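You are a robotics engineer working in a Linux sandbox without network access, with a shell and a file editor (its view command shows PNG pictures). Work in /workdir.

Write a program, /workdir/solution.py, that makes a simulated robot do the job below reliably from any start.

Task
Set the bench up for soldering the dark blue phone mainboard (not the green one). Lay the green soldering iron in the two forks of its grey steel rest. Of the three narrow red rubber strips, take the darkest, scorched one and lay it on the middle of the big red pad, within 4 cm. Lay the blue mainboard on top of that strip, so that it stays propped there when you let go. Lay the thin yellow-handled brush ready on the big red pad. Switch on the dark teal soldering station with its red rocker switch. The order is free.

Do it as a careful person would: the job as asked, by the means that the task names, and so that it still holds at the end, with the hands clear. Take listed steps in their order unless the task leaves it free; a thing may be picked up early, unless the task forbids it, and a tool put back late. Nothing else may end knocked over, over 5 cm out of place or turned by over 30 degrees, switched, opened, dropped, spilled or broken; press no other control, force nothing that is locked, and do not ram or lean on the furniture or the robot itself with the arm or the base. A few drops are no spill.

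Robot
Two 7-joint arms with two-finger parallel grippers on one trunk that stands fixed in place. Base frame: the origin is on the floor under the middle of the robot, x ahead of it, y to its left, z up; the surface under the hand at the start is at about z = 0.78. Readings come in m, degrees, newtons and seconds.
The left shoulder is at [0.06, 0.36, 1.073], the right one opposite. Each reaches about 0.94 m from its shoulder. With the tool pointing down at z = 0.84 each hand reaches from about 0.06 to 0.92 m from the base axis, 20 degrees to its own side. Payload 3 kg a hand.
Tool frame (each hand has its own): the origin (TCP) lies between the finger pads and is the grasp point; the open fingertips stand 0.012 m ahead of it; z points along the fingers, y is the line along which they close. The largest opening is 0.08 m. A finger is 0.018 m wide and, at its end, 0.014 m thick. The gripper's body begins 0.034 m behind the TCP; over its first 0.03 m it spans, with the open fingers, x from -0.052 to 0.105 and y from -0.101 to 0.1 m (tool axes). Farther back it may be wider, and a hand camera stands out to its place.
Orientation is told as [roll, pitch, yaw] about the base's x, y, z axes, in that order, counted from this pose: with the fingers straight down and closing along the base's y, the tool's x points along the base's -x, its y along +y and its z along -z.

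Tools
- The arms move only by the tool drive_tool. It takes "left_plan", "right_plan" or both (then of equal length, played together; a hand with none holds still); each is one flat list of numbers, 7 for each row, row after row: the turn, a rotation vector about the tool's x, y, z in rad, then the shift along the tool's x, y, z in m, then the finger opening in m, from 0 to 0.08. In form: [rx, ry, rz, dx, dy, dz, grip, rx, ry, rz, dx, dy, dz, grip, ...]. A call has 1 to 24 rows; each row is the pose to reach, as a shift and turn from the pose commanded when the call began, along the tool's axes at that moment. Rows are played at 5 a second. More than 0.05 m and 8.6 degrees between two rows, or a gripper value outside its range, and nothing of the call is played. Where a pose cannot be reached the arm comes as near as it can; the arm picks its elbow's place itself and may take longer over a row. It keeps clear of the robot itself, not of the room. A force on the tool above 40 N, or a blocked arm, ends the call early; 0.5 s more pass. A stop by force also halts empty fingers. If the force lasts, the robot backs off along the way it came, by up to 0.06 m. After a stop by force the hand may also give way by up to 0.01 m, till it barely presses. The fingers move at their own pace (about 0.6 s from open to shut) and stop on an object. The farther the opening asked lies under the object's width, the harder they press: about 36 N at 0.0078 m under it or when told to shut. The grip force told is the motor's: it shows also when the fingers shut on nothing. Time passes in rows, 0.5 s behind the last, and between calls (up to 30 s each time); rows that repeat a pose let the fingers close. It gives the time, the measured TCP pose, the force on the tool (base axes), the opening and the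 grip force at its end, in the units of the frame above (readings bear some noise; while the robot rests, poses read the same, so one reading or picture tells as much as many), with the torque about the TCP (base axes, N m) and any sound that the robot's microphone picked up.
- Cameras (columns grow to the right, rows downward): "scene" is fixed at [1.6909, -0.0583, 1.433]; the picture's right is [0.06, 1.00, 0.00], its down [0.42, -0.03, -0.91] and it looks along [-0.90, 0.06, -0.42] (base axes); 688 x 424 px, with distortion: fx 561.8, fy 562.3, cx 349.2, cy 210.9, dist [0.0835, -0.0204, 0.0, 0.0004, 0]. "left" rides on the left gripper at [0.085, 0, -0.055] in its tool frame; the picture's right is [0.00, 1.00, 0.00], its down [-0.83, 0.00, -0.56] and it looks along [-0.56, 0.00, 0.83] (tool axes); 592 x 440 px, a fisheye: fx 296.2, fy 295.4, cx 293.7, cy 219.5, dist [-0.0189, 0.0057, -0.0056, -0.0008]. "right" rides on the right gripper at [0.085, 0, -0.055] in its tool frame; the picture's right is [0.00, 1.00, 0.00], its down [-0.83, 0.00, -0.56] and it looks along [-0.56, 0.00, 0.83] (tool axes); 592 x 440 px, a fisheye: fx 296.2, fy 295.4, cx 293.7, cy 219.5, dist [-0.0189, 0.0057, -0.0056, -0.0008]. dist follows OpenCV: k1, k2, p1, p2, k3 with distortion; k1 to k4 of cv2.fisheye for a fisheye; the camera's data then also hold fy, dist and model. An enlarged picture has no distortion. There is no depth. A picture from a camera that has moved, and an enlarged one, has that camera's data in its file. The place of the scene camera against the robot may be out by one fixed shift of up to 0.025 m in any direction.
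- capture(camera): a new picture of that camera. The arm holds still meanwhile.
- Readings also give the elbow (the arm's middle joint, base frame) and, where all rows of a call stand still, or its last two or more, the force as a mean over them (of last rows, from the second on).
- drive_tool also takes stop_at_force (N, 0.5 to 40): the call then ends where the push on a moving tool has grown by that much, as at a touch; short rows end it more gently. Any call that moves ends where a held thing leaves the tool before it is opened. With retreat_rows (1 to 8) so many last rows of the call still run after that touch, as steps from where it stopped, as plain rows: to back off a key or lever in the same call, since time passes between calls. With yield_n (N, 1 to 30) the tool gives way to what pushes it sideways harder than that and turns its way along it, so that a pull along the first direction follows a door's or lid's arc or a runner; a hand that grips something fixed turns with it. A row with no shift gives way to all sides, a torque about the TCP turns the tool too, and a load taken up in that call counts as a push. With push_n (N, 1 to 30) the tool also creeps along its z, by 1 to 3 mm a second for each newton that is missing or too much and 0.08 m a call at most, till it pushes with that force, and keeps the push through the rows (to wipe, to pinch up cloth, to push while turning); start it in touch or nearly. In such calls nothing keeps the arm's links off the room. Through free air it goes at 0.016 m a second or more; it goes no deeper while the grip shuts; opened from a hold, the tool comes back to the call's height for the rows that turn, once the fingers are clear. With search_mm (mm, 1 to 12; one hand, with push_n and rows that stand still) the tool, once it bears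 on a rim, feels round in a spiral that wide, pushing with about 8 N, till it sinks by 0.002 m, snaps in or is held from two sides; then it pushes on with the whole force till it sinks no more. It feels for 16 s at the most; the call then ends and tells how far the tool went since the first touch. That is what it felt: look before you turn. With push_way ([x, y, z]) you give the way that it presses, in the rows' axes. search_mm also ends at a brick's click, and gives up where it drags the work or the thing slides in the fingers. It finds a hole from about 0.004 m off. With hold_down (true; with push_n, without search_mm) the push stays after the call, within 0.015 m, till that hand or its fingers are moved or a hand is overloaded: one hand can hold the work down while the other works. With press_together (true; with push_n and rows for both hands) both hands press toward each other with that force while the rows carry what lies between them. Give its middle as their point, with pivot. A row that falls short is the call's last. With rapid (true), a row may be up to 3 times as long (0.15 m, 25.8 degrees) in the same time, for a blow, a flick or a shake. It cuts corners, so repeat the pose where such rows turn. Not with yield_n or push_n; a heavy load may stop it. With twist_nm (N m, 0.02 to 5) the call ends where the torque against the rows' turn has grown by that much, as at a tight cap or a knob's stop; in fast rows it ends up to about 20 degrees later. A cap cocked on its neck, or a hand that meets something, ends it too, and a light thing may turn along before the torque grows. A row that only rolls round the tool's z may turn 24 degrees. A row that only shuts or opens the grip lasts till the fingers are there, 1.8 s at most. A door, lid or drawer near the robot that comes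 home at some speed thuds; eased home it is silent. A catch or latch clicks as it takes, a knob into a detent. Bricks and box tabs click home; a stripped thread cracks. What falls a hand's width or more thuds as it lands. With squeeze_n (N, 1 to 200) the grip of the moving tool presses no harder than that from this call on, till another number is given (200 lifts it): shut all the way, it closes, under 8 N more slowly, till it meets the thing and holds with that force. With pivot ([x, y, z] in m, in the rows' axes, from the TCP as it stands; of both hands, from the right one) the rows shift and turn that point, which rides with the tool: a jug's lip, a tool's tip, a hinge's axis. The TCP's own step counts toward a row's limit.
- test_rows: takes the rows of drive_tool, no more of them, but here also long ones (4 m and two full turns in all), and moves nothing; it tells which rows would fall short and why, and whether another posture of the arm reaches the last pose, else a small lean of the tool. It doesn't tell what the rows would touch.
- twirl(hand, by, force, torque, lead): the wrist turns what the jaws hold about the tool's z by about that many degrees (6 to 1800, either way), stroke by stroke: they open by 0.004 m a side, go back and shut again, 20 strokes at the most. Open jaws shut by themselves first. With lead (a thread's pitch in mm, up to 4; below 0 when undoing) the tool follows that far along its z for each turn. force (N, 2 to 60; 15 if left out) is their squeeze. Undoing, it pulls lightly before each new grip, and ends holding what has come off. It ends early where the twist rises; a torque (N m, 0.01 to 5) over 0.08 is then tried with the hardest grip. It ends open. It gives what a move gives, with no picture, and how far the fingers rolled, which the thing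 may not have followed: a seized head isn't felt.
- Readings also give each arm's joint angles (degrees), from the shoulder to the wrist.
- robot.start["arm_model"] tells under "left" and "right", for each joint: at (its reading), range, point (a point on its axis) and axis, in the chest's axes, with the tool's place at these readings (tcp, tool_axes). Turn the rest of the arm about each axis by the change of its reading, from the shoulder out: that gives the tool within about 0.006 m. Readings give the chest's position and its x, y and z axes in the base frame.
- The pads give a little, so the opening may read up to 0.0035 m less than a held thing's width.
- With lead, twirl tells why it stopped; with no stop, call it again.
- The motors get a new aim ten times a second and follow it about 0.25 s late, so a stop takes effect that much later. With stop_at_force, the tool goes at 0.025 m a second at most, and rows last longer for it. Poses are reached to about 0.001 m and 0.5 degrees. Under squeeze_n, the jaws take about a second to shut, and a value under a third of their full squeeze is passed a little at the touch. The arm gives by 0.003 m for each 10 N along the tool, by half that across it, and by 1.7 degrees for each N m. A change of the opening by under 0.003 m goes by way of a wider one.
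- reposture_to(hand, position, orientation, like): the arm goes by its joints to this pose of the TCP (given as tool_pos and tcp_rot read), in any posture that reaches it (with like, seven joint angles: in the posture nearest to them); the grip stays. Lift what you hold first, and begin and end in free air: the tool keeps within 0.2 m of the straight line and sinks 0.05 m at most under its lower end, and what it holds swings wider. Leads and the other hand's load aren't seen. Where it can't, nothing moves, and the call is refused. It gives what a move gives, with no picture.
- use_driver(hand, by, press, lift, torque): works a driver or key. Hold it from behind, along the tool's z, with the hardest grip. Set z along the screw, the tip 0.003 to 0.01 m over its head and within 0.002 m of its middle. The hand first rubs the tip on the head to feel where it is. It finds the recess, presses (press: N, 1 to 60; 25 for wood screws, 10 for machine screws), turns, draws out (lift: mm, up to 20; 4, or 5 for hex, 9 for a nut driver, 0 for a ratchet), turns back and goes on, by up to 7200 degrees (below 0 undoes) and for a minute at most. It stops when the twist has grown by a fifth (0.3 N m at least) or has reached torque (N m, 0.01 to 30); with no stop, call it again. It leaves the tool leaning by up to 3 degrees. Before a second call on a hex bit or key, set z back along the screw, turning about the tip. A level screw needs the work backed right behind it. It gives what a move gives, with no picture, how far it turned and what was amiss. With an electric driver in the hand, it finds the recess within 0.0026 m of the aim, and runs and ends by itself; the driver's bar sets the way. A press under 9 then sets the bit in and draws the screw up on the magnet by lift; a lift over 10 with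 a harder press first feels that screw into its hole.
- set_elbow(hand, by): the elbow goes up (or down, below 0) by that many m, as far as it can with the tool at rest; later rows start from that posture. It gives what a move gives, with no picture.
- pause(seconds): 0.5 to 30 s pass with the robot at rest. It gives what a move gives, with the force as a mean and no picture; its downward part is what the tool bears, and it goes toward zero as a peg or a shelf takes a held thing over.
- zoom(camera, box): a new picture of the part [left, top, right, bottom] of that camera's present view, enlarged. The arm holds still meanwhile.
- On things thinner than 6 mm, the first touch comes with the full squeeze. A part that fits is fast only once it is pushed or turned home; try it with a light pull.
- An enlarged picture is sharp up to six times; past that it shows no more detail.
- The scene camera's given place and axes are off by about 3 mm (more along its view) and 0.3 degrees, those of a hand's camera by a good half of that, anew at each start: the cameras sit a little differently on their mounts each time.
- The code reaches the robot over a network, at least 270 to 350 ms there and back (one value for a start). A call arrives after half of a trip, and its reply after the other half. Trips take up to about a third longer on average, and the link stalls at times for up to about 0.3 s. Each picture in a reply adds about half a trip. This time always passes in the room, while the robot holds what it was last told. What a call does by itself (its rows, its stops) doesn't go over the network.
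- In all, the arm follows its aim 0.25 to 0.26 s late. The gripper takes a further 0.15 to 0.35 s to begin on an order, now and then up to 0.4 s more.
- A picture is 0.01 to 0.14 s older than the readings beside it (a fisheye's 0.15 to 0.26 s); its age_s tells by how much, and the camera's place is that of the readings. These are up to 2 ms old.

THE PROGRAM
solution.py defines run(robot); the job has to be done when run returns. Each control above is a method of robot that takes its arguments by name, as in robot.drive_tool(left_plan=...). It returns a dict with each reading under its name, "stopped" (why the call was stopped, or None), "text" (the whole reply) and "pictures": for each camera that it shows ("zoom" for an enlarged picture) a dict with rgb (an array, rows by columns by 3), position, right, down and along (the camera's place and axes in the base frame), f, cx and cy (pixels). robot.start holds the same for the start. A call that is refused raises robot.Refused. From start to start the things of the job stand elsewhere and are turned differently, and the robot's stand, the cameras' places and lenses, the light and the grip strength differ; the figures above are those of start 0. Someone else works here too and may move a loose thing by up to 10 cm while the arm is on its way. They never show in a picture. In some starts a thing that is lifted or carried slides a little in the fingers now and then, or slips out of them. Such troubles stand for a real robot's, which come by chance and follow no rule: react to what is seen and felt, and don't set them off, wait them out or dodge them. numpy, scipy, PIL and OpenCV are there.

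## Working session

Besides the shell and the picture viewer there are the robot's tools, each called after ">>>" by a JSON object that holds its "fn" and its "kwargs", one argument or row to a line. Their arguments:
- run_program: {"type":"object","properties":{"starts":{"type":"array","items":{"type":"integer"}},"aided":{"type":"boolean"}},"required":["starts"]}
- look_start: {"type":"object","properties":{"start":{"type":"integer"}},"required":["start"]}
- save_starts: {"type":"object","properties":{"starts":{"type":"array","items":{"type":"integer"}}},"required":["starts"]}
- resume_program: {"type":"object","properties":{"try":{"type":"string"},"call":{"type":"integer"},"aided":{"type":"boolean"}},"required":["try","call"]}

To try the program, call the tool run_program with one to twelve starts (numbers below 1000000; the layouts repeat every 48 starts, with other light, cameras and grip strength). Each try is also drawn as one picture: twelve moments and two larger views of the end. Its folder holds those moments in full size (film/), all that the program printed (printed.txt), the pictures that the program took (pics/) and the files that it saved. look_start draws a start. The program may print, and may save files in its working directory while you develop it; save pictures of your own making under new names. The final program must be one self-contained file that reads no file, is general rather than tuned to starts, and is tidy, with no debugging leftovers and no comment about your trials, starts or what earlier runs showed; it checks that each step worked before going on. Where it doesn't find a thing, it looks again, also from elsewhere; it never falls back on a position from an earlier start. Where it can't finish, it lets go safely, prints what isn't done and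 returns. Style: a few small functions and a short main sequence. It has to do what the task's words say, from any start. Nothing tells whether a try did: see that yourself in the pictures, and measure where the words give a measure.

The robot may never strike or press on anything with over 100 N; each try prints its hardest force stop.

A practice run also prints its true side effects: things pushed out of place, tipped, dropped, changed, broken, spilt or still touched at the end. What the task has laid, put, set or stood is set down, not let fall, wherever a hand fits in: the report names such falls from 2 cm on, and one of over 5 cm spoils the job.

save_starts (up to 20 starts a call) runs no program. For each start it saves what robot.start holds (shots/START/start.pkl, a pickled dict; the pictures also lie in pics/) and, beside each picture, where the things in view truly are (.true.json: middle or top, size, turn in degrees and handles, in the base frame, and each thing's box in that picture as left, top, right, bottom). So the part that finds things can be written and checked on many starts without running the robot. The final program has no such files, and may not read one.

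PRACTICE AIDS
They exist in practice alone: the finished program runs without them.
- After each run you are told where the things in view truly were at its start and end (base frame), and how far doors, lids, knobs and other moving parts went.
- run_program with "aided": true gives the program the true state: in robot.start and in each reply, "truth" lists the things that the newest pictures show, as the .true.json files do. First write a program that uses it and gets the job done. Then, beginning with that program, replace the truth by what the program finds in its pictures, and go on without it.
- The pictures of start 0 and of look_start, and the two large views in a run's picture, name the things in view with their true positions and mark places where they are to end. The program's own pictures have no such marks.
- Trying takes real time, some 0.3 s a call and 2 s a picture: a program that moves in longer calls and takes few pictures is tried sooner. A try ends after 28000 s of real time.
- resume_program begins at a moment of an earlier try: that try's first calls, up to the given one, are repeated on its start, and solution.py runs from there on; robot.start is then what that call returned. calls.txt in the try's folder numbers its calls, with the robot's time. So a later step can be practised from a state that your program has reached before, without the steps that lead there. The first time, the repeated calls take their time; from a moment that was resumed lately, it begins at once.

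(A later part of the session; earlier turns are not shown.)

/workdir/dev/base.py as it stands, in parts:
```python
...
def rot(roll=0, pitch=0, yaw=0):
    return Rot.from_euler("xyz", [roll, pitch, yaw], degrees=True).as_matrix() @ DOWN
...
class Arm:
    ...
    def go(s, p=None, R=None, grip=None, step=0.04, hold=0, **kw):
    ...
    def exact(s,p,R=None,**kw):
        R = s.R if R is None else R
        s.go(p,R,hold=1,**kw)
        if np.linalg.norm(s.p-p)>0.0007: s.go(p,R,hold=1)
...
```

>>> {"fn": "run_program", "kwargs": {
  "starts": [1,3,4,11],
  "aided": true
}}

```text
start 1: the program ran to its end; ended at 35 s after 20 calls; force stops 0; side effects: none; picture: runs/008_start1/film.png
truly, at the start (base frame, m): soldering iron middle [0.371, -0.047, 0.795], turned -101.0 degrees; iron rest top [0.397, -0.205, 0.804], turned -90.0 degrees; scorched rubber block middle [0.459, 0.145, 0.787], turned 0.0 degrees; red soldering pad middle [0.422, 0.02, 0.785], turned -92.0 degrees; blue phone mainboard middle [0.412, 0.104, 0.79], turned -16.0 degrees; yellow flux brush middle [0.904, 0.186, 0.784], turned 5.0 degrees; soldering station switch middle [0.656, -0.168, 0.83], turned to -12.0 degrees (shut -12.0, open 12.0); tan supply lead middle [0.465, 0.328, 0.845]; white supply lead middle [0.451, 0.33, 0.844]; beige supply lead middle [0.459, 0.338, 0.84]; charger switch middle [0.59, 0.525, 0.987], turned to -12.0 degrees (shut -12.0, open 12.0); red supply lead middle [0.438, 0.34, 0.832]; black jack adapter middle [0.542, 0.264, 0.783], turned -98.0 degrees; board brush middle [0.641, 0.289, 0.786], turned -82.0 degrees; broken display piece middle [0.548, 0.225, 0.781], turned 0.0 degrees; flux jar lid middle [0.65, 0.14, 0.801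], turned -90.0 degrees
truly, at the end (base frame, m): soldering iron middle [0.371, -0.047, 0.795], turned -101.0 degrees; iron rest top [0.397, -0.205, 0.804], turned -90.0 degrees; scorched rubber block middle [0.459, 0.145, 0.787], turned 0.0 degrees; red soldering pad middle [0.422, 0.02, 0.785], turned -92.0 degrees; blue phone mainboard middle [0.412, 0.104, 0.79], turned -16.0 degrees; yellow flux brush middle [0.904, 0.186, 0.784], turned 5.0 degrees; soldering station switch middle [0.656, -0.168, 0.83], turned to -12.0 degrees (shut -12.0, open 12.0); solder mask jar lid middle [0.76, 0.185, 0.805], turned -90.0 degrees; solder mask jar middle [0.76, 0.185, 0.793], turned -90.0 degrees; bent spring clip middle [0.8, 0.29, 0.785], turned -90.0 degrees; solder reel middle [0.74, 0.088, 0.792], turned -170.0 degrees; steel screw tray middle [0.8, 0.29, 0.786], turned -86.0 degrees; small black phone middle [0.95, 0.1, 0.784], turned -90.0 degrees; red mask brush middle [0.722, 0.3, 0.784], turned -88.0 degrees; flux jar lid middle [0.65, 0.14, 0.801], turned -90.0 degrees; alcohol dispenser middle [0.77, 0.39, 0.822], turned -85.0 degrees
truly, parts that move: soldering station switch turns from -12 (shut) to 12 (open) degrees: -12 at the start, -12 to -12 on the way, -12 at the end; charger switch turns from -12 (shut) to 12 (open) degrees: -12 at the start, -12 to -12 on the way, -12 at the end; temperature dial turns from 0 (shut) to 240 (open) degrees: 120 at the start, 120 to 120 on the way, 120 at the end; curing box lid turns from 0 (shut) to 100 (open) degrees: -0 at the start, -0 to -0 on the way, -0 at the end; right mat lid turns from 0 (shut) to 130 (open) degrees: -0 at the start, -0 to -0 on the way, -0 at the end; tweezers arm turns from 0 (shut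) to 5 (open) degrees: -0 at the start, -0 to -0 on the way, -0 at the end; curing box button slides from 0 (shut) to 2 (open) mm: -0 at the start, -0 to -0 on the way, -0 at the end; heating plate dial turns from 0 (shut) to 240 (open) degrees: 0 at the start, 0 to 0 on the way, 0 at the end
rest ['row 8 (row 8: the arm is stretched; short by 0.008 m and 1.0 degrees)']

start 3: the program ran to its end; ended at 33 s after 20 calls; force stops 0; side effects: none; picture: runs/008_start3/film.png
truly, at the start (base frame, m): soldering iron middle [0.321, 0.053, 0.795], turned -101.0 degrees; iron rest top [0.347, -0.105, 0.804], turned -90.0 degrees; scorched rubber block middle [0.409, 0.245, 0.787], turned 0.0 degrees; red soldering pad middle [0.372, 0.12, 0.785], turned -92.0 degrees; blue phone mainboard middle [0.396, 0.2, 0.79], turned 91.0 degrees; yellow flux brush middle [0.835, 0.531, 0.784], turned -51.0 degrees; soldering station switch middle [0.606, -0.068, 0.83], turned to -12.0 degrees (shut -12.0, open 12.0); tan supply lead middle [0.415, 0.428, 0.845]; white supply lead middle [0.401, 0.43, 0.844]; beige supply lead middle [0.409, 0.438, 0.84]; red supply lead middle [0.388, 0.44, 0.832]; charger switch middle [0.54, 0.625, 0.987], turned to -12.0 degrees (shut -12.0, open 12.0); black jack adapter middle [0.492, 0.364, 0.783], turned -98.0 degrees; broken display piece middle [0.498, 0.325, 0.781], turned 0.0 degrees; earbud case lid middle [0.368, 0.466, 0.823], turned to -0.0 degrees (shut 0.0, open 105.0); long rubber block middle [0.417, 0.275, 0.787], turned 0.0 degrees
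truly, at the end (base frame, m): soldering iron middle [0.321, 0.053, 0.795], turned -101.0 degrees; iron rest top [0.347, -0.105, 0.804], turned -90.0 degrees; scorched rubber block middle [0.409, 0.245, 0.787], turned 0.0 degrees; red soldering pad middle [0.372, 0.12, 0.785], turned -92.0 degrees; blue phone mainboard middle [0.396, 0.2, 0.79], turned 91.0 degrees; yellow flux brush middle [0.835, 0.531, 0.784], turned -51.0 degrees; soldering station switch middle [0.606, -0.068, 0.83], turned to -12.0 degrees (shut -12.0, open 12.0); alcohol dispenser middle [0.72, 0.49, 0.822], turned -85.0 degrees; charger switch middle [0.54, 0.625, 0.987], turned to -12.0 degrees (shut -12.0, open 12.0); bent spring clip middle [0.75, 0.39, 0.785], turned -90.0 degrees; steel screw tray middle [0.75, 0.39, 0.786], turned -86.0 degrees; steel bench block middle [0.62, 0.535, 0.79], turned -82.0 degrees; red mask brush middle [0.672, 0.4, 0.784], turned -88.0 degrees; long blue pry tool middle [0.552, 0.472, 0.784], turned -102.0 degrees; solder mask jar lid middle [0.71, 0.285, 0.805], turned -90.0 degrees; board brush middle [0.591, 0.389, 0.786], turned -82.0 degrees
truly, parts that move: soldering station switch turns from -12 (shut) to 12 (open) degrees: -12 at the start, -12 to -12 on the way, -12 at the end; charger switch turns from -12 (shut) to 12 (open) degrees: -12 at the start, -12 to -12 on the way, -12 at the end; earbud case lid turns from 0 (shut) to 105 (open) degrees: -0 at the start, -0 to -0 on the way, -0 at the end; fan rotor turns from 0 (shut) to 360 (open) degrees: -0 at the start, -0 to -0 on the way, -0 at the end; temperature dial turns from 0 (shut) to 240 (open) degrees: 120 at the start, 120 to 120 on the way, 120 at the end; right mat lid turns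 from 0 (shut) to 130 (open) degrees: -0 at the start, -0 to -0 on the way, -0 at the end; middle mat lid turns from 0 (shut) to 130 (open) degrees: -0 at the start, -0 to -0 on the way, -0 at the end; left mat lid turns from 0 (shut) to 130 (open) degrees: -0 at the start, -0 to -0 on the way, -0 at the end

start 4: the program ran to its end; ended at 29 s after 19 calls; force stops 0; side effects: none; picture: runs/008_start4/film.png
truly, at the start (base frame, m): soldering iron middle [0.321, -0.047, 0.795], turned -101.0 degrees; iron rest top [0.347, -0.205, 0.804], turned -90.0 degrees; scorched rubber block middle [0.409, 0.145, 0.787], turned 0.0 degrees; red soldering pad middle [0.372, 0.02, 0.785], turned -92.0 degrees; blue phone mainboard middle [0.376, 0.081, 0.79], turned -4.0 degrees; yellow flux brush middle [0.645, 0.3, 0.784], turned -88.0 degrees; soldering station switch middle [0.606, -0.168, 0.83], turned to -12.0 degrees (shut -12.0, open 12.0); flux jar lid middle [0.6, 0.14, 0.801], turned -90.0 degrees; tan supply lead middle [0.415, 0.328, 0.845]; flux jar middle [0.6, 0.14, 0.791], turned -90.0 degrees; camera bracket middle [0.506, 0.151, 0.784], turned -92.0 degrees; white supply lead middle [0.401, 0.33, 0.844]; fan rotor middle [0.585, -0.43, 0.847], turned to -0.0 degrees (shut 0.0, open 360.0); broken display piece middle [0.498, 0.225, 0.781], turned 0.0 degrees; beige supply lead middle [0.409, 0.338, 0.84]; large shield can middle [0.505, 0.109, 0.784], turned -75.0 degrees
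truly, at the end (base frame, m): soldering iron middle [0.321, -0.047, 0.795], turned -101.0 degrees; iron rest top [0.347, -0.205, 0.804], turned -90.0 degrees; scorched rubber block middle [0.409, 0.145, 0.787], turned 0.0 degrees; red soldering pad middle [0.372, 0.02, 0.785], turned -92.0 degrees; blue phone mainboard middle [0.376, 0.081, 0.79], turned -4.0 degrees; yellow flux brush middle [0.645, 0.3, 0.784], turned -88.0 degrees; soldering station switch middle [0.606, -0.168, 0.83], turned to -12.0 degrees (shut -12.0, open 12.0); alcohol dispenser middle [0.72, 0.39, 0.822], turned -85.0 degrees; red mask brush middle [0.672, 0.3, 0.784], turned -88.0 degrees; bent spring clip middle [0.75, 0.29, 0.785], turned -90.0 degrees; solder mask jar lid middle [0.71, 0.185, 0.805], turned -90.0 degrees; steel screw tray middle [0.75, 0.29, 0.786], turned -86.0 degrees; solder mask jar middle [0.71, 0.185, 0.793], turned -90.0 degrees; board brush middle [0.591, 0.289, 0.786], turned -82.0 degrees; charger switch middle [0.54, 0.525, 0.987], turned to -12.0 degrees (shut -12.0, open 12.0); steel bench block middle [0.62, 0.435, 0.79], turned -82.0 degrees
truly, parts that move: soldering station switch turns from -12 (shut) to 12 (open) degrees: -12 at the start, -12 to -12 on the way, -12 at the end; fan rotor turns from 0 (shut) to 360 (open) degrees: -0 at the start, -0 to -0 on the way, -0 at the end; temperature dial turns from 0 (shut) to 240 (open) degrees: 120 at the start, 120 to 120 on the way, 120 at the end; curing box lid turns from 0 (shut) to 100 (open) degrees: -0 at the start, -0 to -0 on the way, -0 at the end; right mat lid turns from 0 (shut) to 130 (open) degrees: -0 at the start, -0 to -0 on the way, -0 at the end; heating plate dial turns from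 0 (shut) to 240 (open) degrees: 0 at the start, 0 to 0 on the way, 0 at the end; left mat lid turns from 0 (shut) to 130 (open) degrees: -0 at the start, -0 to -0 on the way, -0 at the end; tweezers arm turns from 0 (shut) to 5 (open) degrees: -0 at the start, -0 to -0 on the way, -0 at the end

start 11: the program ran to its end; ended at 28 s after 19 calls; force stops 0; side effects: none; picture: runs/008_start11/film.png
truly, at the start (base frame, m): soldering iron middle [0.271, -0.047, 0.795], turned -101.0 degrees; iron rest top [0.297, -0.205, 0.804], turned -90.0 degrees; scorched rubber block middle [0.359, 0.145, 0.787], turned 0.0 degrees; red soldering pad middle [0.322, 0.02, 0.785], turned -92.0 degrees; blue phone mainboard middle [0.375, 0.092, 0.79], turned -178.0 degrees; yellow flux brush middle [0.69, 0.472, 0.784], turned -1.0 degrees; soldering station switch middle [0.556, -0.168, 0.83], turned to -12.0 degrees (shut -12.0, open 12.0); flux jar lid middle [0.55, 0.14, 0.801], turned -90.0 degrees; flux jar middle [0.55, 0.14, 0.791], turned -90.0 degrees; large shield can middle [0.455, 0.109, 0.784], turned -75.0 degrees; camera bracket middle [0.456, 0.151, 0.784], turned -92.0 degrees; square lithium cell middle [0.453, 0.068, 0.785], turned -70.0 degrees; solder mask jar lid middle [0.66, 0.185, 0.805], turned -90.0 degrees; white earbud middle [0.42, 0.069, 0.791], turned -102.0 degrees; earbud cell middle [0.425, 0.104, 0.785], turned -101.0 degrees; taped sensor middle [0.425, 0.092, 0.785], turned -94.0 degrees
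truly, at the end (base frame, m): soldering iron middle [0.271, -0.047, 0.795], turned -101.0 degrees; iron rest top [0.297, -0.205, 0.804], turned -90.0 degrees; scorched rubber block middle [0.359, 0.145, 0.787], turned 0.0 degrees; red soldering pad middle [0.322, 0.02, 0.785], turned -92.0 degrees; blue phone mainboard middle [0.375, 0.092, 0.79], turned -178.0 degrees; yellow flux brush middle [0.69, 0.472, 0.784], turned -1.0 degrees; soldering station switch middle [0.556, -0.168, 0.83], turned to -12.0 degrees (shut -12.0, open 12.0); alcohol dispenser middle [0.67, 0.39, 0.822], turned -85.0 degrees; steel bench block middle [0.57, 0.435, 0.79], turned -82.0 degrees; fan rotor middle [0.535, -0.43, 0.847], turned to -0.0 degrees (shut 0.0, open 360.0); steel screw tray middle [0.7, 0.29, 0.786], turned -86.0 degrees; red mask brush middle [0.622, 0.3, 0.784], turned -88.0 degrees; fume fan middle [0.52, -0.43, 0.842], turned -90.0 degrees; gold phone middle [0.555, 0.62, 0.784], turned -87.0 degrees; fume fan switch middle [0.495, -0.465, 0.796], turned to -12.0 degrees (shut -12.0, open 12.0); long blue pry tool middle [0.502, 0.372, 0.784], turned -102.0 degrees
truly, parts that move: soldering station switch turns from -12 (shut) to 12 (open) degrees: -12 at the start, -12 to -12 on the way, -12 at the end; temperature dial turns from 0 (shut) to 240 (open) degrees: 120 at the start, 120 to 120 on the way, 120 at the end; right mat lid turns from 0 (shut) to 130 (open) degrees: -0 at the start, -0 to -0 on the way, -0 at the end; fan rotor turns from 0 (shut) to 360 (open) degrees: -0 at the start, -0 to -0 on the way, -0 at the end; left mat lid turns from 0 (shut) to 130 (open) degrees: -0 at the start, -0 to -0 on the way, -0 at the end; curing box lid turns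 from 0 (shut) to 100 (open) degrees: -0 at the start, -0 to -0 on the way, -0 at the end; curing box button slides from 0 (shut) to 2 (open) mm: -0 at the start, -0 to -0 on the way, -0 at the end; tweezers arm turns from 0 (shut) to 5 (open) degrees: -0 at the start, -0 to -0 on the way, -0 at the end
```

```bash
cd /workdir
cat > dev/vis0.py <<'E'
import numpy as np, cv2, pickle, glob
def project(pic, pts):
    rel = np.asarray(pts, float) - pic["position"]
    depth = np.maximum(rel @ pic["along"], 1e-6)
    a, b = rel @ pic["right"] / depth, rel @ pic["down"] / depth
    clear = b < 0.23
    if pic.get("model") == "fisheye":
        r = np.maximum(np.hypot(a, b), 1e-9); t = np.arctan(r)
        s = t * np.polyval([*pic["dist"][::-1], 1], t * t) / r
        a, b = a * s, b * s; clear &= t < 0.98
    u, v = pic["f"] * a + pic["cx"], pic.get("fy", pic["f"]) * b + pic["cy"]
    h, w = pic["rgb"].shape[:2]
    return u, v, clear & (u >= 0) & (u <= w - 1) & (v >= 0) & (v <= h - 1)
def ortho(pic, c, half, z, res):
    s = np.arange(-half, half + res / 2, res)
    X, Y = np.meshgrid(c[0] + s, c[1] + s, indexing="ij")
    u, v, ok = project(pic, np.dstack([X, Y, np.full_like(X, z)]))
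    im = cv2.remap(pic["rgb"], u.astype("f4"), v.astype("f4"), cv2.INTER_LINEAR)
    im[~ok] = 0
    return im, ok
def save(name, ims, cols):
    h = max(i.shape[0] for i in ims); w = max(i.shape[1] for i in ims); rows = -(-len(ims) // cols)
    o = np.zeros((h * rows, w * cols, 3), "u1")
    for k, i in enumerate(ims):
        if i.ndim == 2: i = np.dstack([i] * 3)
        o[k // cols * h:k // cols * h + i.shape[0], k % cols * w:k % cols * w + i.shape[1]] = i
    cv2.imwrite(name, o[..., ::-1])
def data(): return {p.split('/')[-2]: pickle.load(open(p, 'rb')) for p in sorted(glob.glob('/workdir/runs/*/data.pkl'))}
E
cd dev; python3 -c "
from vis0 import *
D=data(); ims=[]
for k,d in D.items():
    T=d['truth']
    ims+=[ortho(d['survey'],(0.42,0.03),0.42,0.788,0.002)[0], ortho(d['rest'],T['iron rest']['top'],0.105,0.786,0.0005)[0], ortho(d['brush1'],T['yellow flux brush']['centre'],0.21,0.78,0.001)[0], ortho(d['sw'],T['soldering station switch']['centre'],0.07,0.828,0.00033333)[0]]
save('../pics/a.png',ims,4)
print({n:(t.get('size'),t.get('foot_top_z')) for n,t in T.items() if n in('alcohol dispenser','steel bench block','steel screw tray','solder reel','small black phone','red mask brush','board brush')})
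"
```

```text
{'alcohol dispenser': ([0.05, 0.05, 0.085], [0.78, 0.865]), 'steel screw tray': ([0.07, 0.05, 0.012], [0.78, 0.792]), 'red mask brush': ([0.136, 0.008, 0.008], [0.779, 0.789]), 'board brush': ([0.154, 0.013, 0.018], [0.779, 0.793]), 'solder reel': ([0.073, 0.052, 0.024], [0.78, 0.804]), 'steel bench block': ([0.04, 0.04, 0.02], [0.78, 0.8])}
```

View /workdir/pics/a.png

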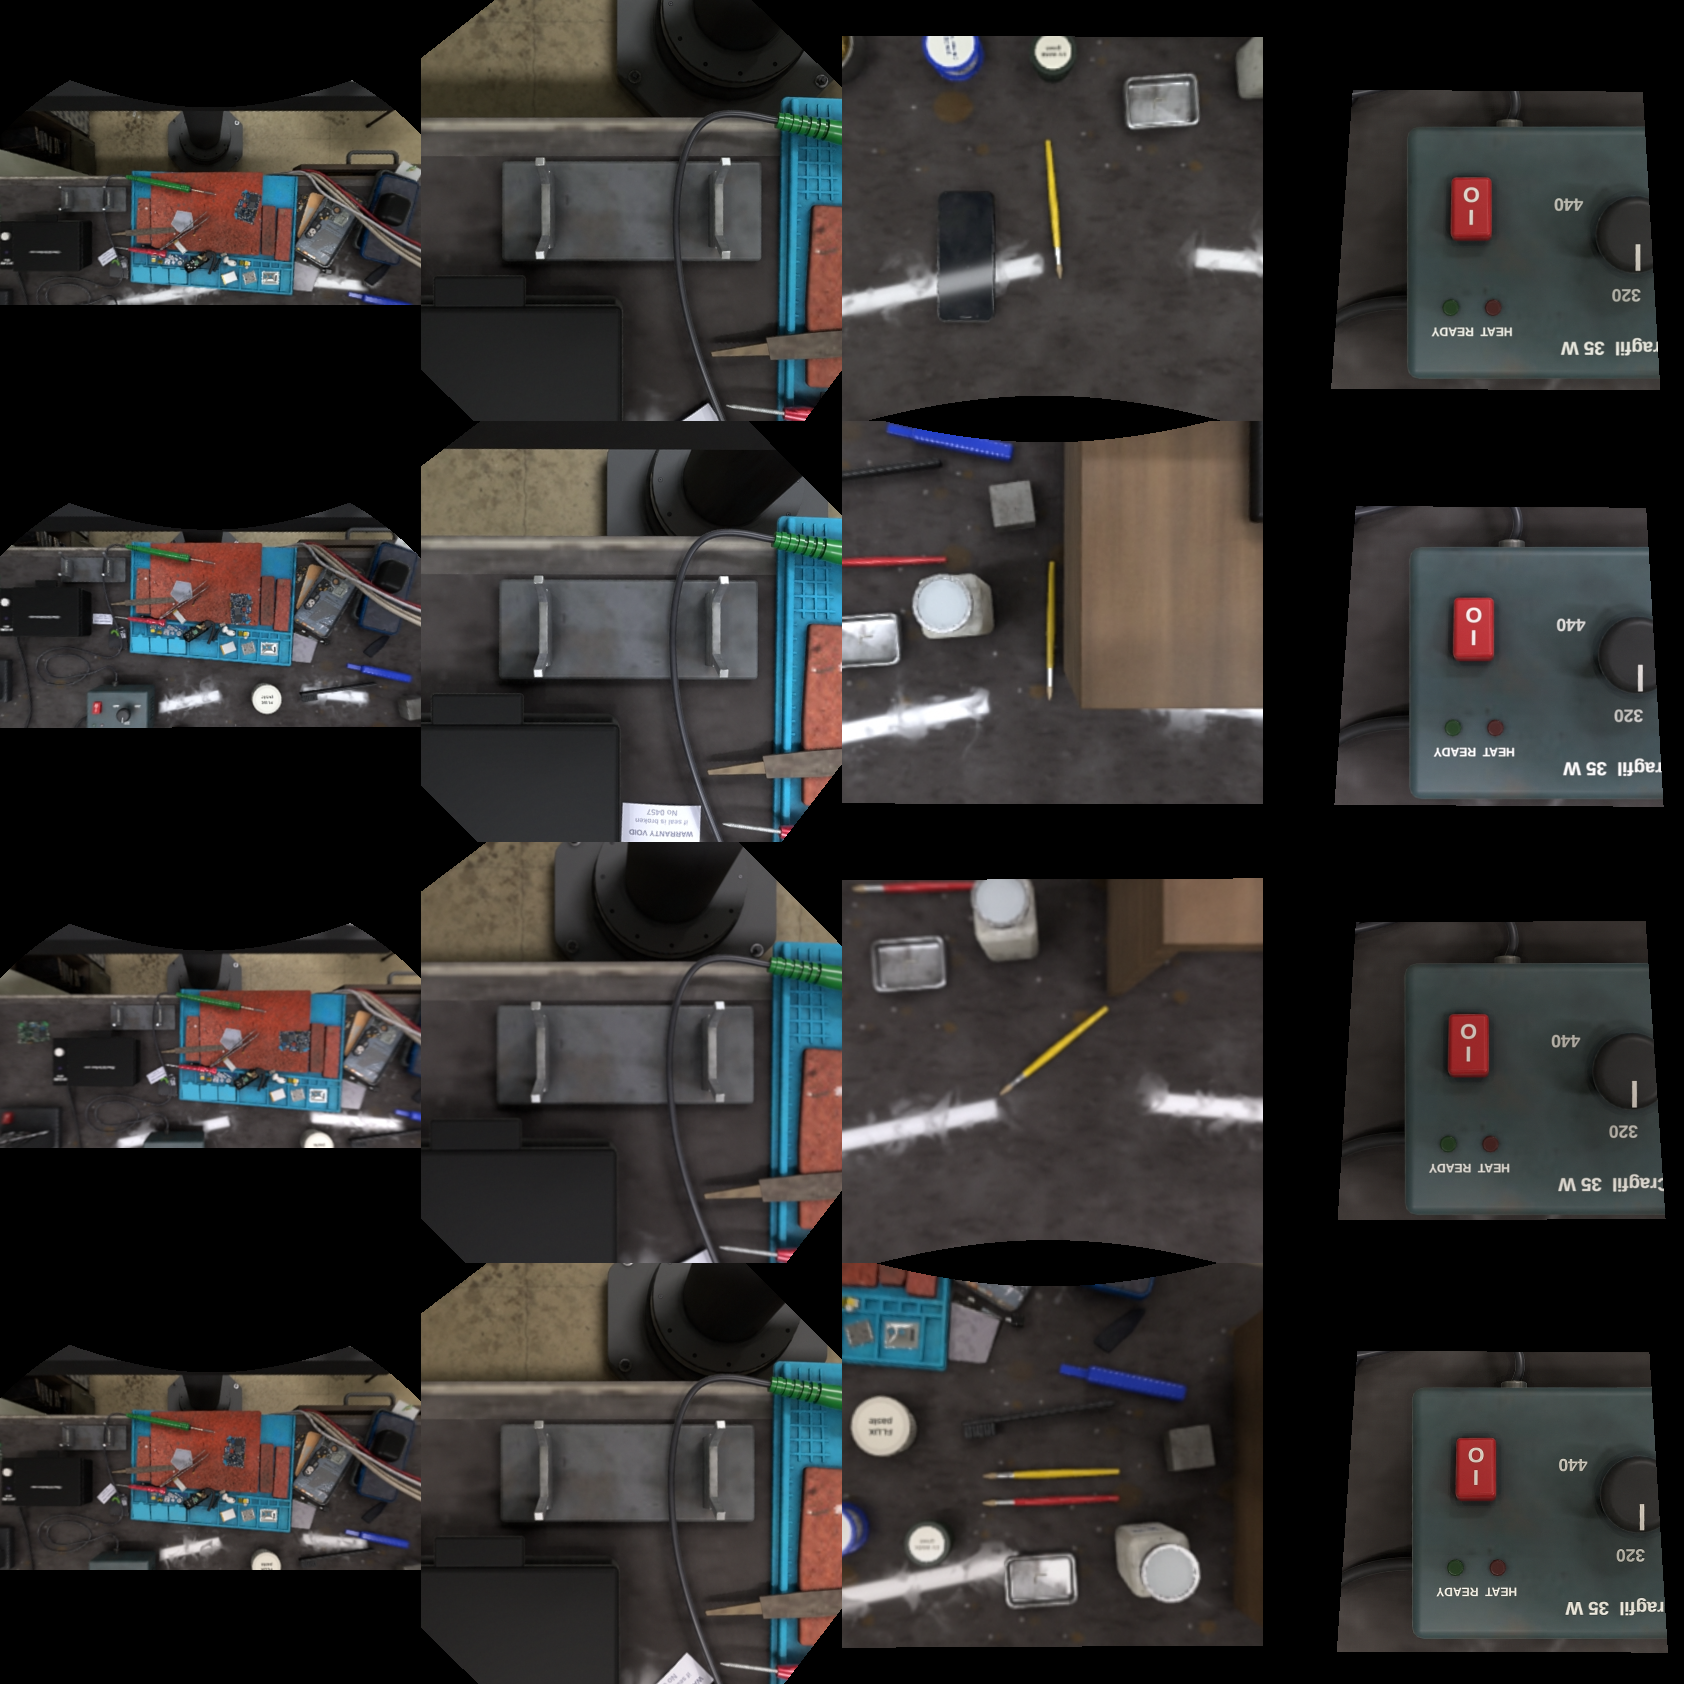

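```bash
cd /workdir/dev
cat > st0.py <<'E'
from vis0 import *
import time
def stereo(a,b,c,half,res=0.001,z0=0.78):
    base=(b['position']-a['position'])[:2]; B=np.linalg.norm(base); e=base/B; n=np.array([e[1],-e[0]])
    H=a['position'][2]-z0
    lo=-int(B/res); num=int(np.ceil((B*0.22/(H-0.22)/res-lo)/16))*16
    s=np.arange(-half,half,res); t=np.arange(-half-(num+lo)*res,half-lo*res,res)
    P=np.array([*c[:2],z0])+s[:,None,None]*[*n,0]+t[None,:,None]*[*e,0]
    ims=[];oks=[]
    for p in (a,b):
        u,v,ok=project(p,P); im=cv2.remap(p['rgb'],u.astype('f4'),v.astype('f4'),cv2.INTER_LINEAR); ims.append(im); oks.append(ok)
    m=cv2.StereoSGBM_create(lo,num,5,P1=8*3*25,P2=48*3*25,disp12MaxDiff=1,uniquenessRatio=15,speckleWindowSize=120,speckleRange=1,mode=cv2.STEREO_SGBM_MODE_HH)
    d=m.compute(*ims)/16
    ok=oks[0]&(d>=lo)
    k=d*res/(B+d*res+1e-9); 
    pts=P+(a['position']-P)*k[...,None]
    return ims[0],pts,ok
D=data(); ims=[]
for k,d in D.items():
    T=d['truth']; t0=time.time(); c=np.array(T['yellow flux brush']['centre'])
    im,pts,ok=stereo(d['brush0'],d['brush1'],c,0.2); print(time.time()-t0)
    h=pts[...,2]-0.78
    col=cv2.applyColorMap(np.clip(np.sqrt(np.clip(h,0,1)/0.2)*255,0,255).astype('u1'),cv2.COLORMAP_TURBO)[...,::-1].copy(); col[~ok]=255; col[ok&(h<-0.005)]=0
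    top=np.zeros((400,400)); q=pts[ok&(h>0)]; ij=((q[:,:2]-c[:2])/0.001+200).astype(int); g=((ij>=0)&(ij<400)).all(1); np.maximum.at(top,tuple(ij[g].T),q[g,2]-0.78)
    ims+=[im[:,-480:-40],col[:,-480:-40],cv2.applyColorMap(np.clip(np.sqrt(top/0.2)*255,0,255).astype('u1'),cv2.COLORMAP_TURBO)[...,::-1]]
    if '11' in k:
        w=pts[ok&(h>0.1)]; print(np.percentile(w,[1,5,50,95,99],axis=0))
save('../pics/a.png',ims,3)
E
python3 st0.py
```

```text
0.18944549560546875
0.1712355613708496
[[0.59008681 0.48049668 0.94381821]
 [0.59655434 0.48436828 0.94425013]
 [0.65805237 0.51743192 0.9445369 ]
 [0.72137324 0.54971396 0.9449653 ]
 [0.72705137 0.55262817 0.94553326]]
0.16742205619812012
0.1938188076019287
```

View /workdir/pics/a.png

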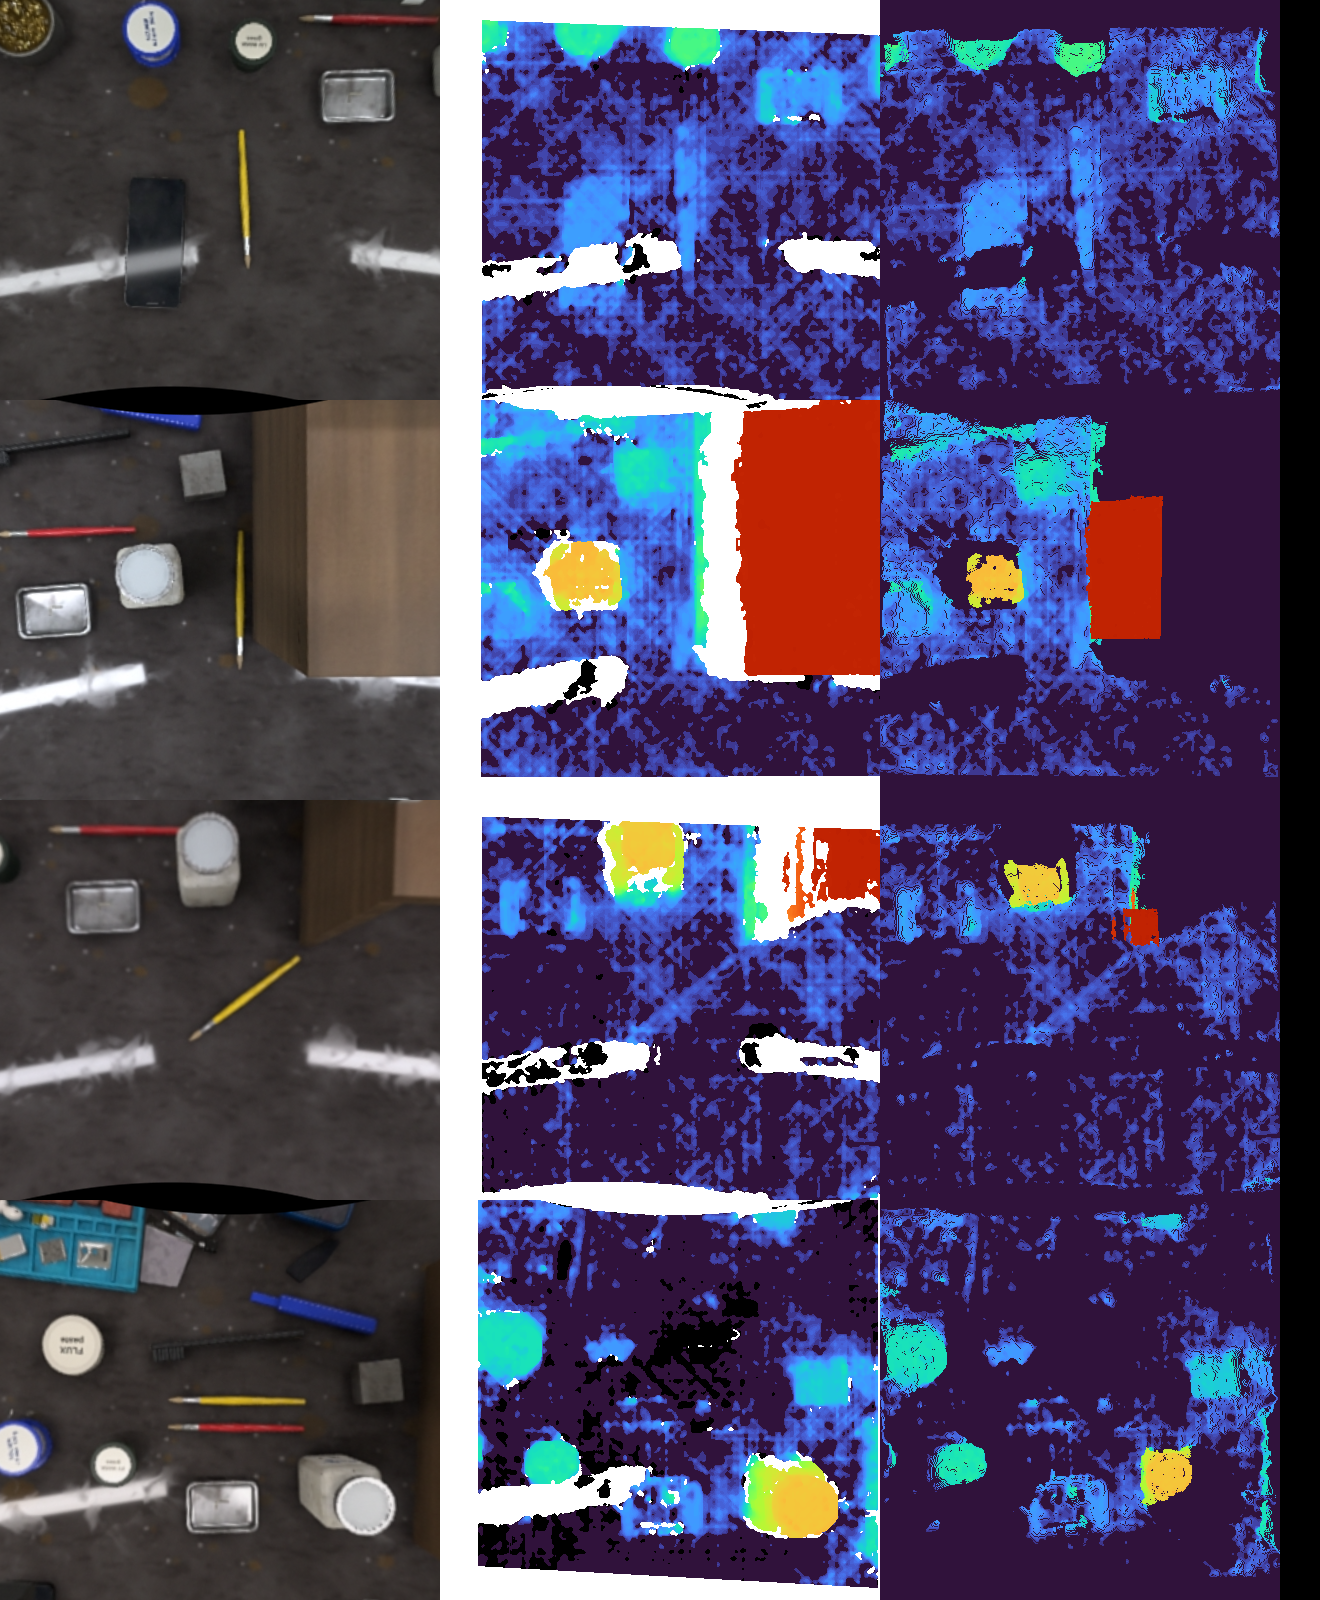

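```bash
cd /workdir
cat dev/base.py > solution.py; cat >> solution.py <<'E'
def run(robot):
    L, Rr = Arm(robot,'left'), Arm(robot,'right'); out={}
    Rr.go([0.55,-0.32,1.13], rot(0,-56,90),hold=2)
    for yaw in (0,-90,-180):
        L.exact([0.55,0.3,1.05], rot(0,0,yaw), grip=0.03); L.go(hold=2)
        r=robot.zoom(camera='right', box=[294-70,250-70,294+70,250+70]); out[yaw]=(r['pictures']['zoom'],L.p,L.R)
    pickle.dump(out,open('hand.pkl','wb'))
E
```

```text
(no output)
```

>>> {"fn": "run_program", "kwargs": {
  "starts": [0],
  "aided": true
}}

```text
start 0: the program ran to its end; ended at 24 s after 13 calls; force stops 0; side effects: none; picture: runs/009_start0/film.png
truly, at the start (base frame, m): soldering iron middle [0.321, -0.047, 0.795], turned -101.0 degrees; iron rest top [0.347, -0.205, 0.804], turned -90.0 degrees; scorched rubber block middle [0.409, 0.145, 0.787], turned 0.0 degrees; red soldering pad middle [0.372, 0.02, 0.785], turned -92.0 degrees; blue phone mainboard middle [0.351, 0.098, 0.79], turned 22.0 degrees; yellow flux brush middle [0.859, 0.248, 0.784], turned 112.0 degrees; soldering station switch middle [0.606, -0.168, 0.83], turned to -12.0 degrees (shut -12.0, open 12.0); flux jar lid middle [0.6, 0.14, 0.801], turned -90.0 degrees; fan rotor middle [0.585, -0.43, 0.847], turned to -0.0 degrees (shut 0.0, open 360.0); flux jar middle [0.6, 0.14, 0.791], turned -90.0 degrees; board brush middle [0.591, 0.289, 0.786], turned -82.0 degrees; tan supply lead middle [0.415, 0.328, 0.845]; broken display piece middle [0.498, 0.225, 0.781], turned 0.0 degrees; camera bracket middle [0.506, 0.151, 0.784], turned -92.0 degrees; solder mask jar lid middle [0.71, 0.185, 0.805], turned -90.0 degrees; black jack adapter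 middle [0.492, 0.264, 0.783], turned -98.0 degrees
truly, at the end (base frame, m): soldering iron middle [0.321, -0.047, 0.795], turned -101.0 degrees; iron rest top [0.347, -0.205, 0.804], turned -90.0 degrees; scorched rubber block middle [0.409, 0.145, 0.787], turned 0.0 degrees; red soldering pad middle [0.372, 0.02, 0.785], turned -92.0 degrees; blue phone mainboard middle [0.351, 0.098, 0.79], turned 22.0 degrees; yellow flux brush middle [0.859, 0.248, 0.784], turned 112.0 degrees; soldering station switch middle [0.606, -0.168, 0.83], turned to -12.0 degrees (shut -12.0, open 12.0); charger switch middle [0.54, 0.525, 0.987], turned to -12.0 degrees (shut -12.0, open 12.0); tan supply lead middle [0.415, 0.328, 0.845]; beige supply lead middle [0.409, 0.338, 0.84]; white supply lead middle [0.401, 0.33, 0.844]; board brush middle [0.591, 0.289, 0.786], turned -82.0 degrees; red supply lead middle [0.388, 0.34, 0.832]; black jack adapter middle [0.492, 0.264, 0.783], turned -98.0 degrees; long blue pry tool middle [0.552, 0.372, 0.784], turned -102.0 degrees; rubber strap end middle [0.497, 0.37, 0.782], turned -40.0 degrees
truly, parts that move: soldering station switch turns from -12 (shut) to 12 (open) degrees: -12 at the start, -12 to -12 on the way, -12 at the end; fan rotor turns from 0 (shut) to 360 (open) degrees: -0 at the start, -0 to -0 on the way, -0 at the end; charger switch turns from -12 (shut) to 12 (open) degrees: -12 at the start, -12 to -12 on the way, -12 at the end
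   4.0 [0.5499, -0.3201, 1.1303] [-0.2, -56.2, 90.3] [0.2, 0.3, 0.3] 0.0799 0.0   
   6.3 [0.5513, 0.3031, 1.0495] [-0.1, 0.0, -0.2] [0.1, 0.2, 0.1] 0.0295 0.2   
   7.7 [0.55, 0.2991, 1.0507] [-0.1, 0.0, 0.3] [0.2, -0.7, -0.2] 0.0295 0.0   
   9.2 [0.55, 0.2992, 1.0506] [-0.1, 0.0, 0.3] [-0.1, 0.8, 1.0] 0.0295 0.1   
  13.6 [0.5484, 0.2977, 1.05] [0.1, 0.2, -90.2] [0.7, -0.3, 1.0] 0.0295 0.1   
  14.8 [0.5498, 0.2998, 1.0495] [0.1, 0.2, -90.1] [0.1, 0.5, -0.2] 0.0295 0.1   
  16.4 [0.5498, 0.2997, 1.0494] [0.1, 0.2, -90.1] [0.4, 0.7, 0.8] 0.0295 0.1   
  20.6 [0.5502, 0.3001, 1.0507] [0.0, 0.0, -179.9] [0.0, -0.4, 0.3] 0.0295 0.2   
  21.8 [0.5502, 0.3002, 1.0507] [0.0, -0.1, -179.8] [-0.2, 0.3, -0.2] 0.0295 0.1   
  23.3 [0.5502, 0.3002, 1.0507] [0.0, -0.1, -179.8] [-0.6, 0.2, -0.4] 0.0295 0.1
```

```bash
cd /workdir/dev; python3 -c "
from vis0 import *
o=pickle.load(open(sorted(glob.glob('../runs/*/hand.pkl'))[-1],'rb')); ims=[]
for yaw,(p,P,R) in o.items():
    s=np.arange(-0.14,0.14,0.0005); t=np.arange(0.03,-0.27,-0.0005)[::-1]
    ax=R[:,1] if yaw==-90 else R[:,0]
    pts=P+t[:,None,None]*R[:,2]+s[None,:,None]*ax
    u,v,ok=project(p,pts); im=cv2.remap(p['rgb'],u.astype('f4'),v.astype('f4'),1)
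    im=np.clip(im*1.5,0,255).astype('u1')
    for k in np.arange(-0.14,0.14,0.02):
        x=int((k+0.14)/0.0005); im[::4,x]=(255,0,0); cv2.putText(im,'%d'%round(k*1000),(x,12),0,0.35,(255,255,0))
    for k in np.arange(0.02,-0.27,-0.02):
        y=int((k-t[0])/0.0005); im[y,::4]=(255,0,0); cv2.putText(im,'%d'%round(k*1000),(0,y),0,0.35,(255,255,0))
    ims.append(im); print(p['position'],P)
save('../pics/a.png',ims,3)
"
```

```text
Traceback (most recent call last):
  File "<string>", line 11, in <module>
    x=int((k+0.14)/0.0005); im[::4,x]=(255,0,0); cv2.putText(im,'%d'%round(k*1000),(x,12),0,0.35,(255,255,0))
                            ~~^^^^^^^
IndexError: index 560 is out of bounds for axis 1 with size 560
```

View /workdir/pics/a.png

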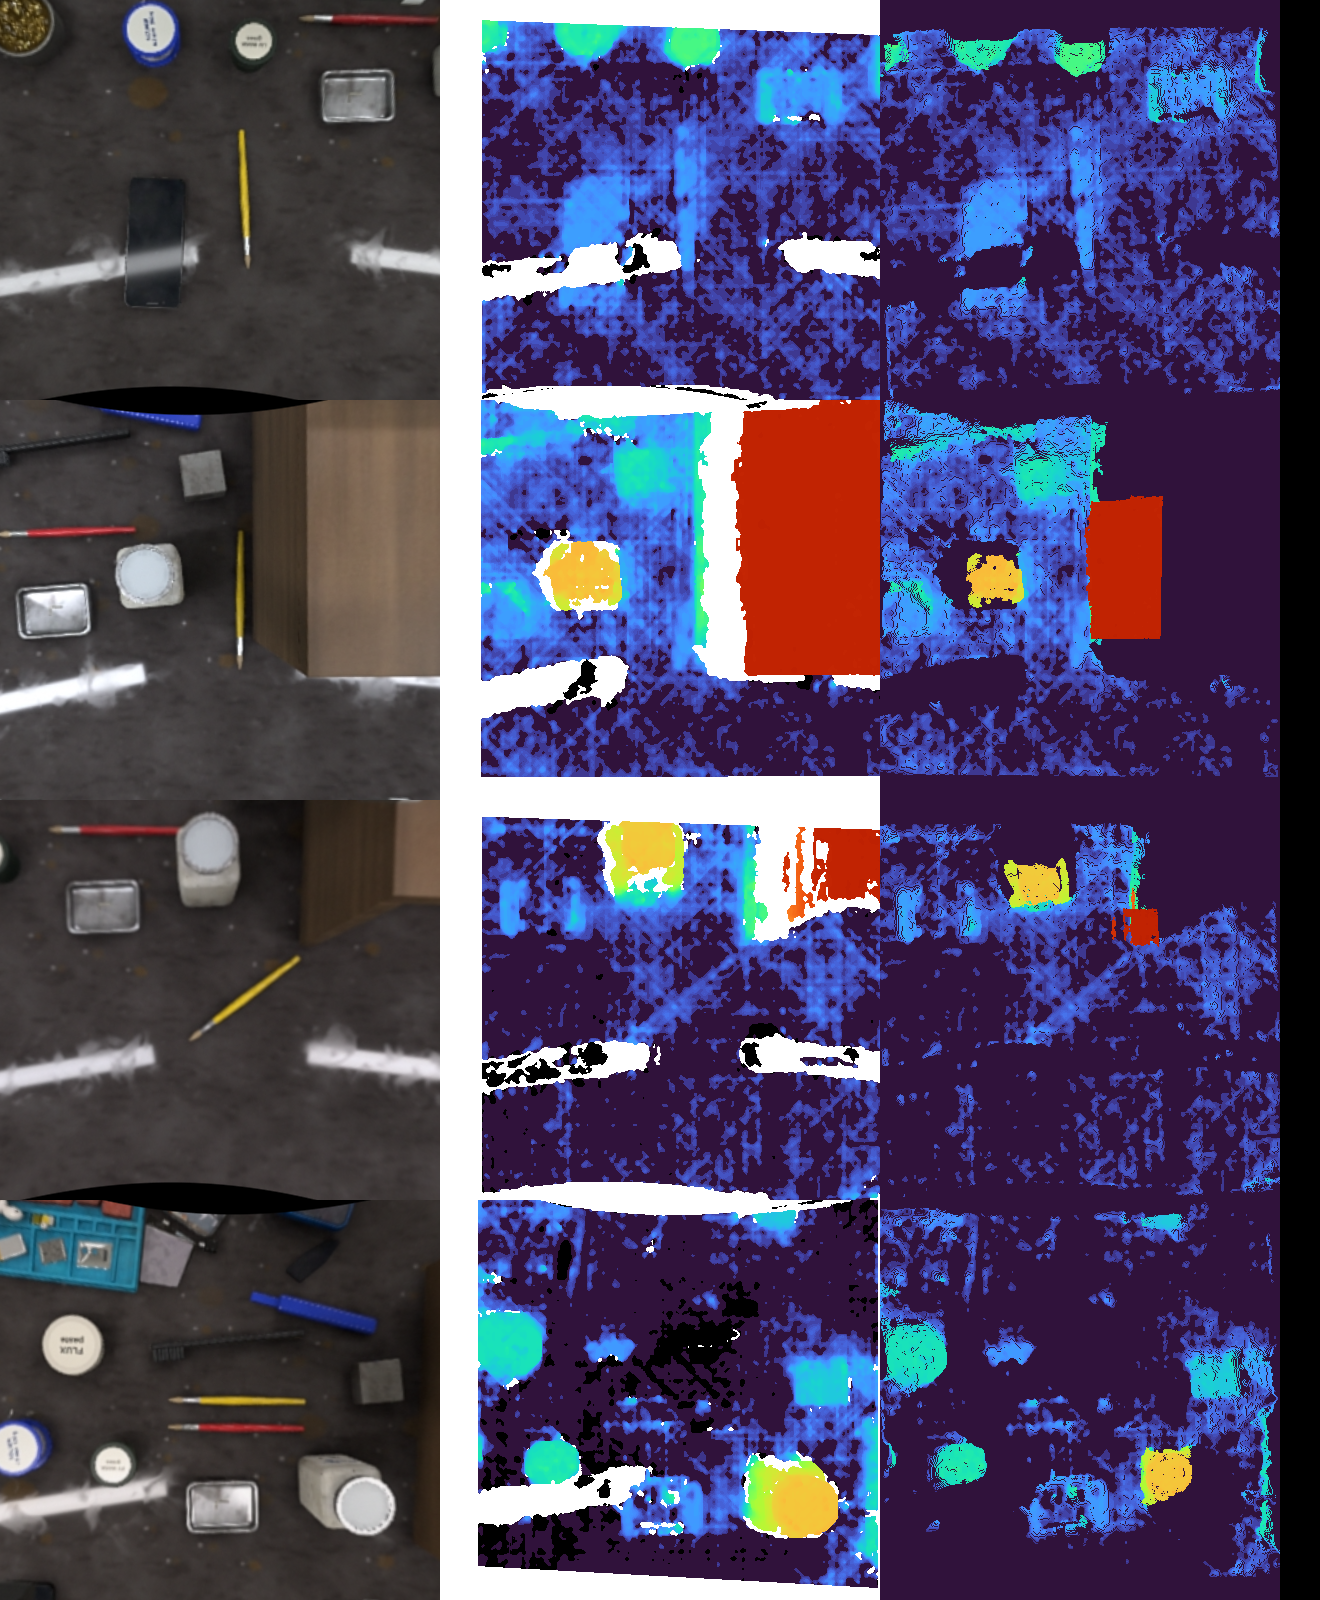

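```bash
cd /workdir/dev; python3 -c "
from vis0 import *
o=pickle.load(open(sorted(glob.glob('../runs/*/hand.pkl'))[-1],'rb')); ims=[]
for yaw,(p,P,R) in o.items():
    s=np.arange(-0.14,0.14,0.0005); t=np.arange(0.03,-0.24,-0.0005)[::-1]
    ax=R[:,1] if yaw==-90 else R[:,0]
    pts=P+t[:,None,None]*R[:,2]+s[None,:,None]*ax
    u,v,ok=project(p,pts); im=cv2.remap(p['rgb'],u.astype('f4'),v.astype('f4'),1)
    im=np.clip(im*1.5,0,255).astype('u1')
    for k in np.arange(-0.12,0.13,0.02):
        x=int((k+0.14)/0.0005); im[::4,x]=(255,0,0); cv2.putText(im,'%d'%round(k*1000),(x,12),0,0.35,(255,255,0))
    for k in np.arange(0.02,-0.23,-0.02):
        y=int((k-t[0])/0.0005); im[y,::4]=(255,0,0); cv2.putText(im,'%d'%round(k*1000),(0,y),0,0.35,(255,255,0))
    ims.append(im); print(p['position'],P)
save('../pics/h.png',ims,3)
"
```

```text
[ 0.5507 -0.4126  1.0905] [0.55   0.2992 1.0506]
[ 0.5507 -0.4126  1.0905] [0.5498 0.2997 1.0494]
[ 0.5507 -0.4126  1.0905] [0.5502 0.3002 1.0507]
```

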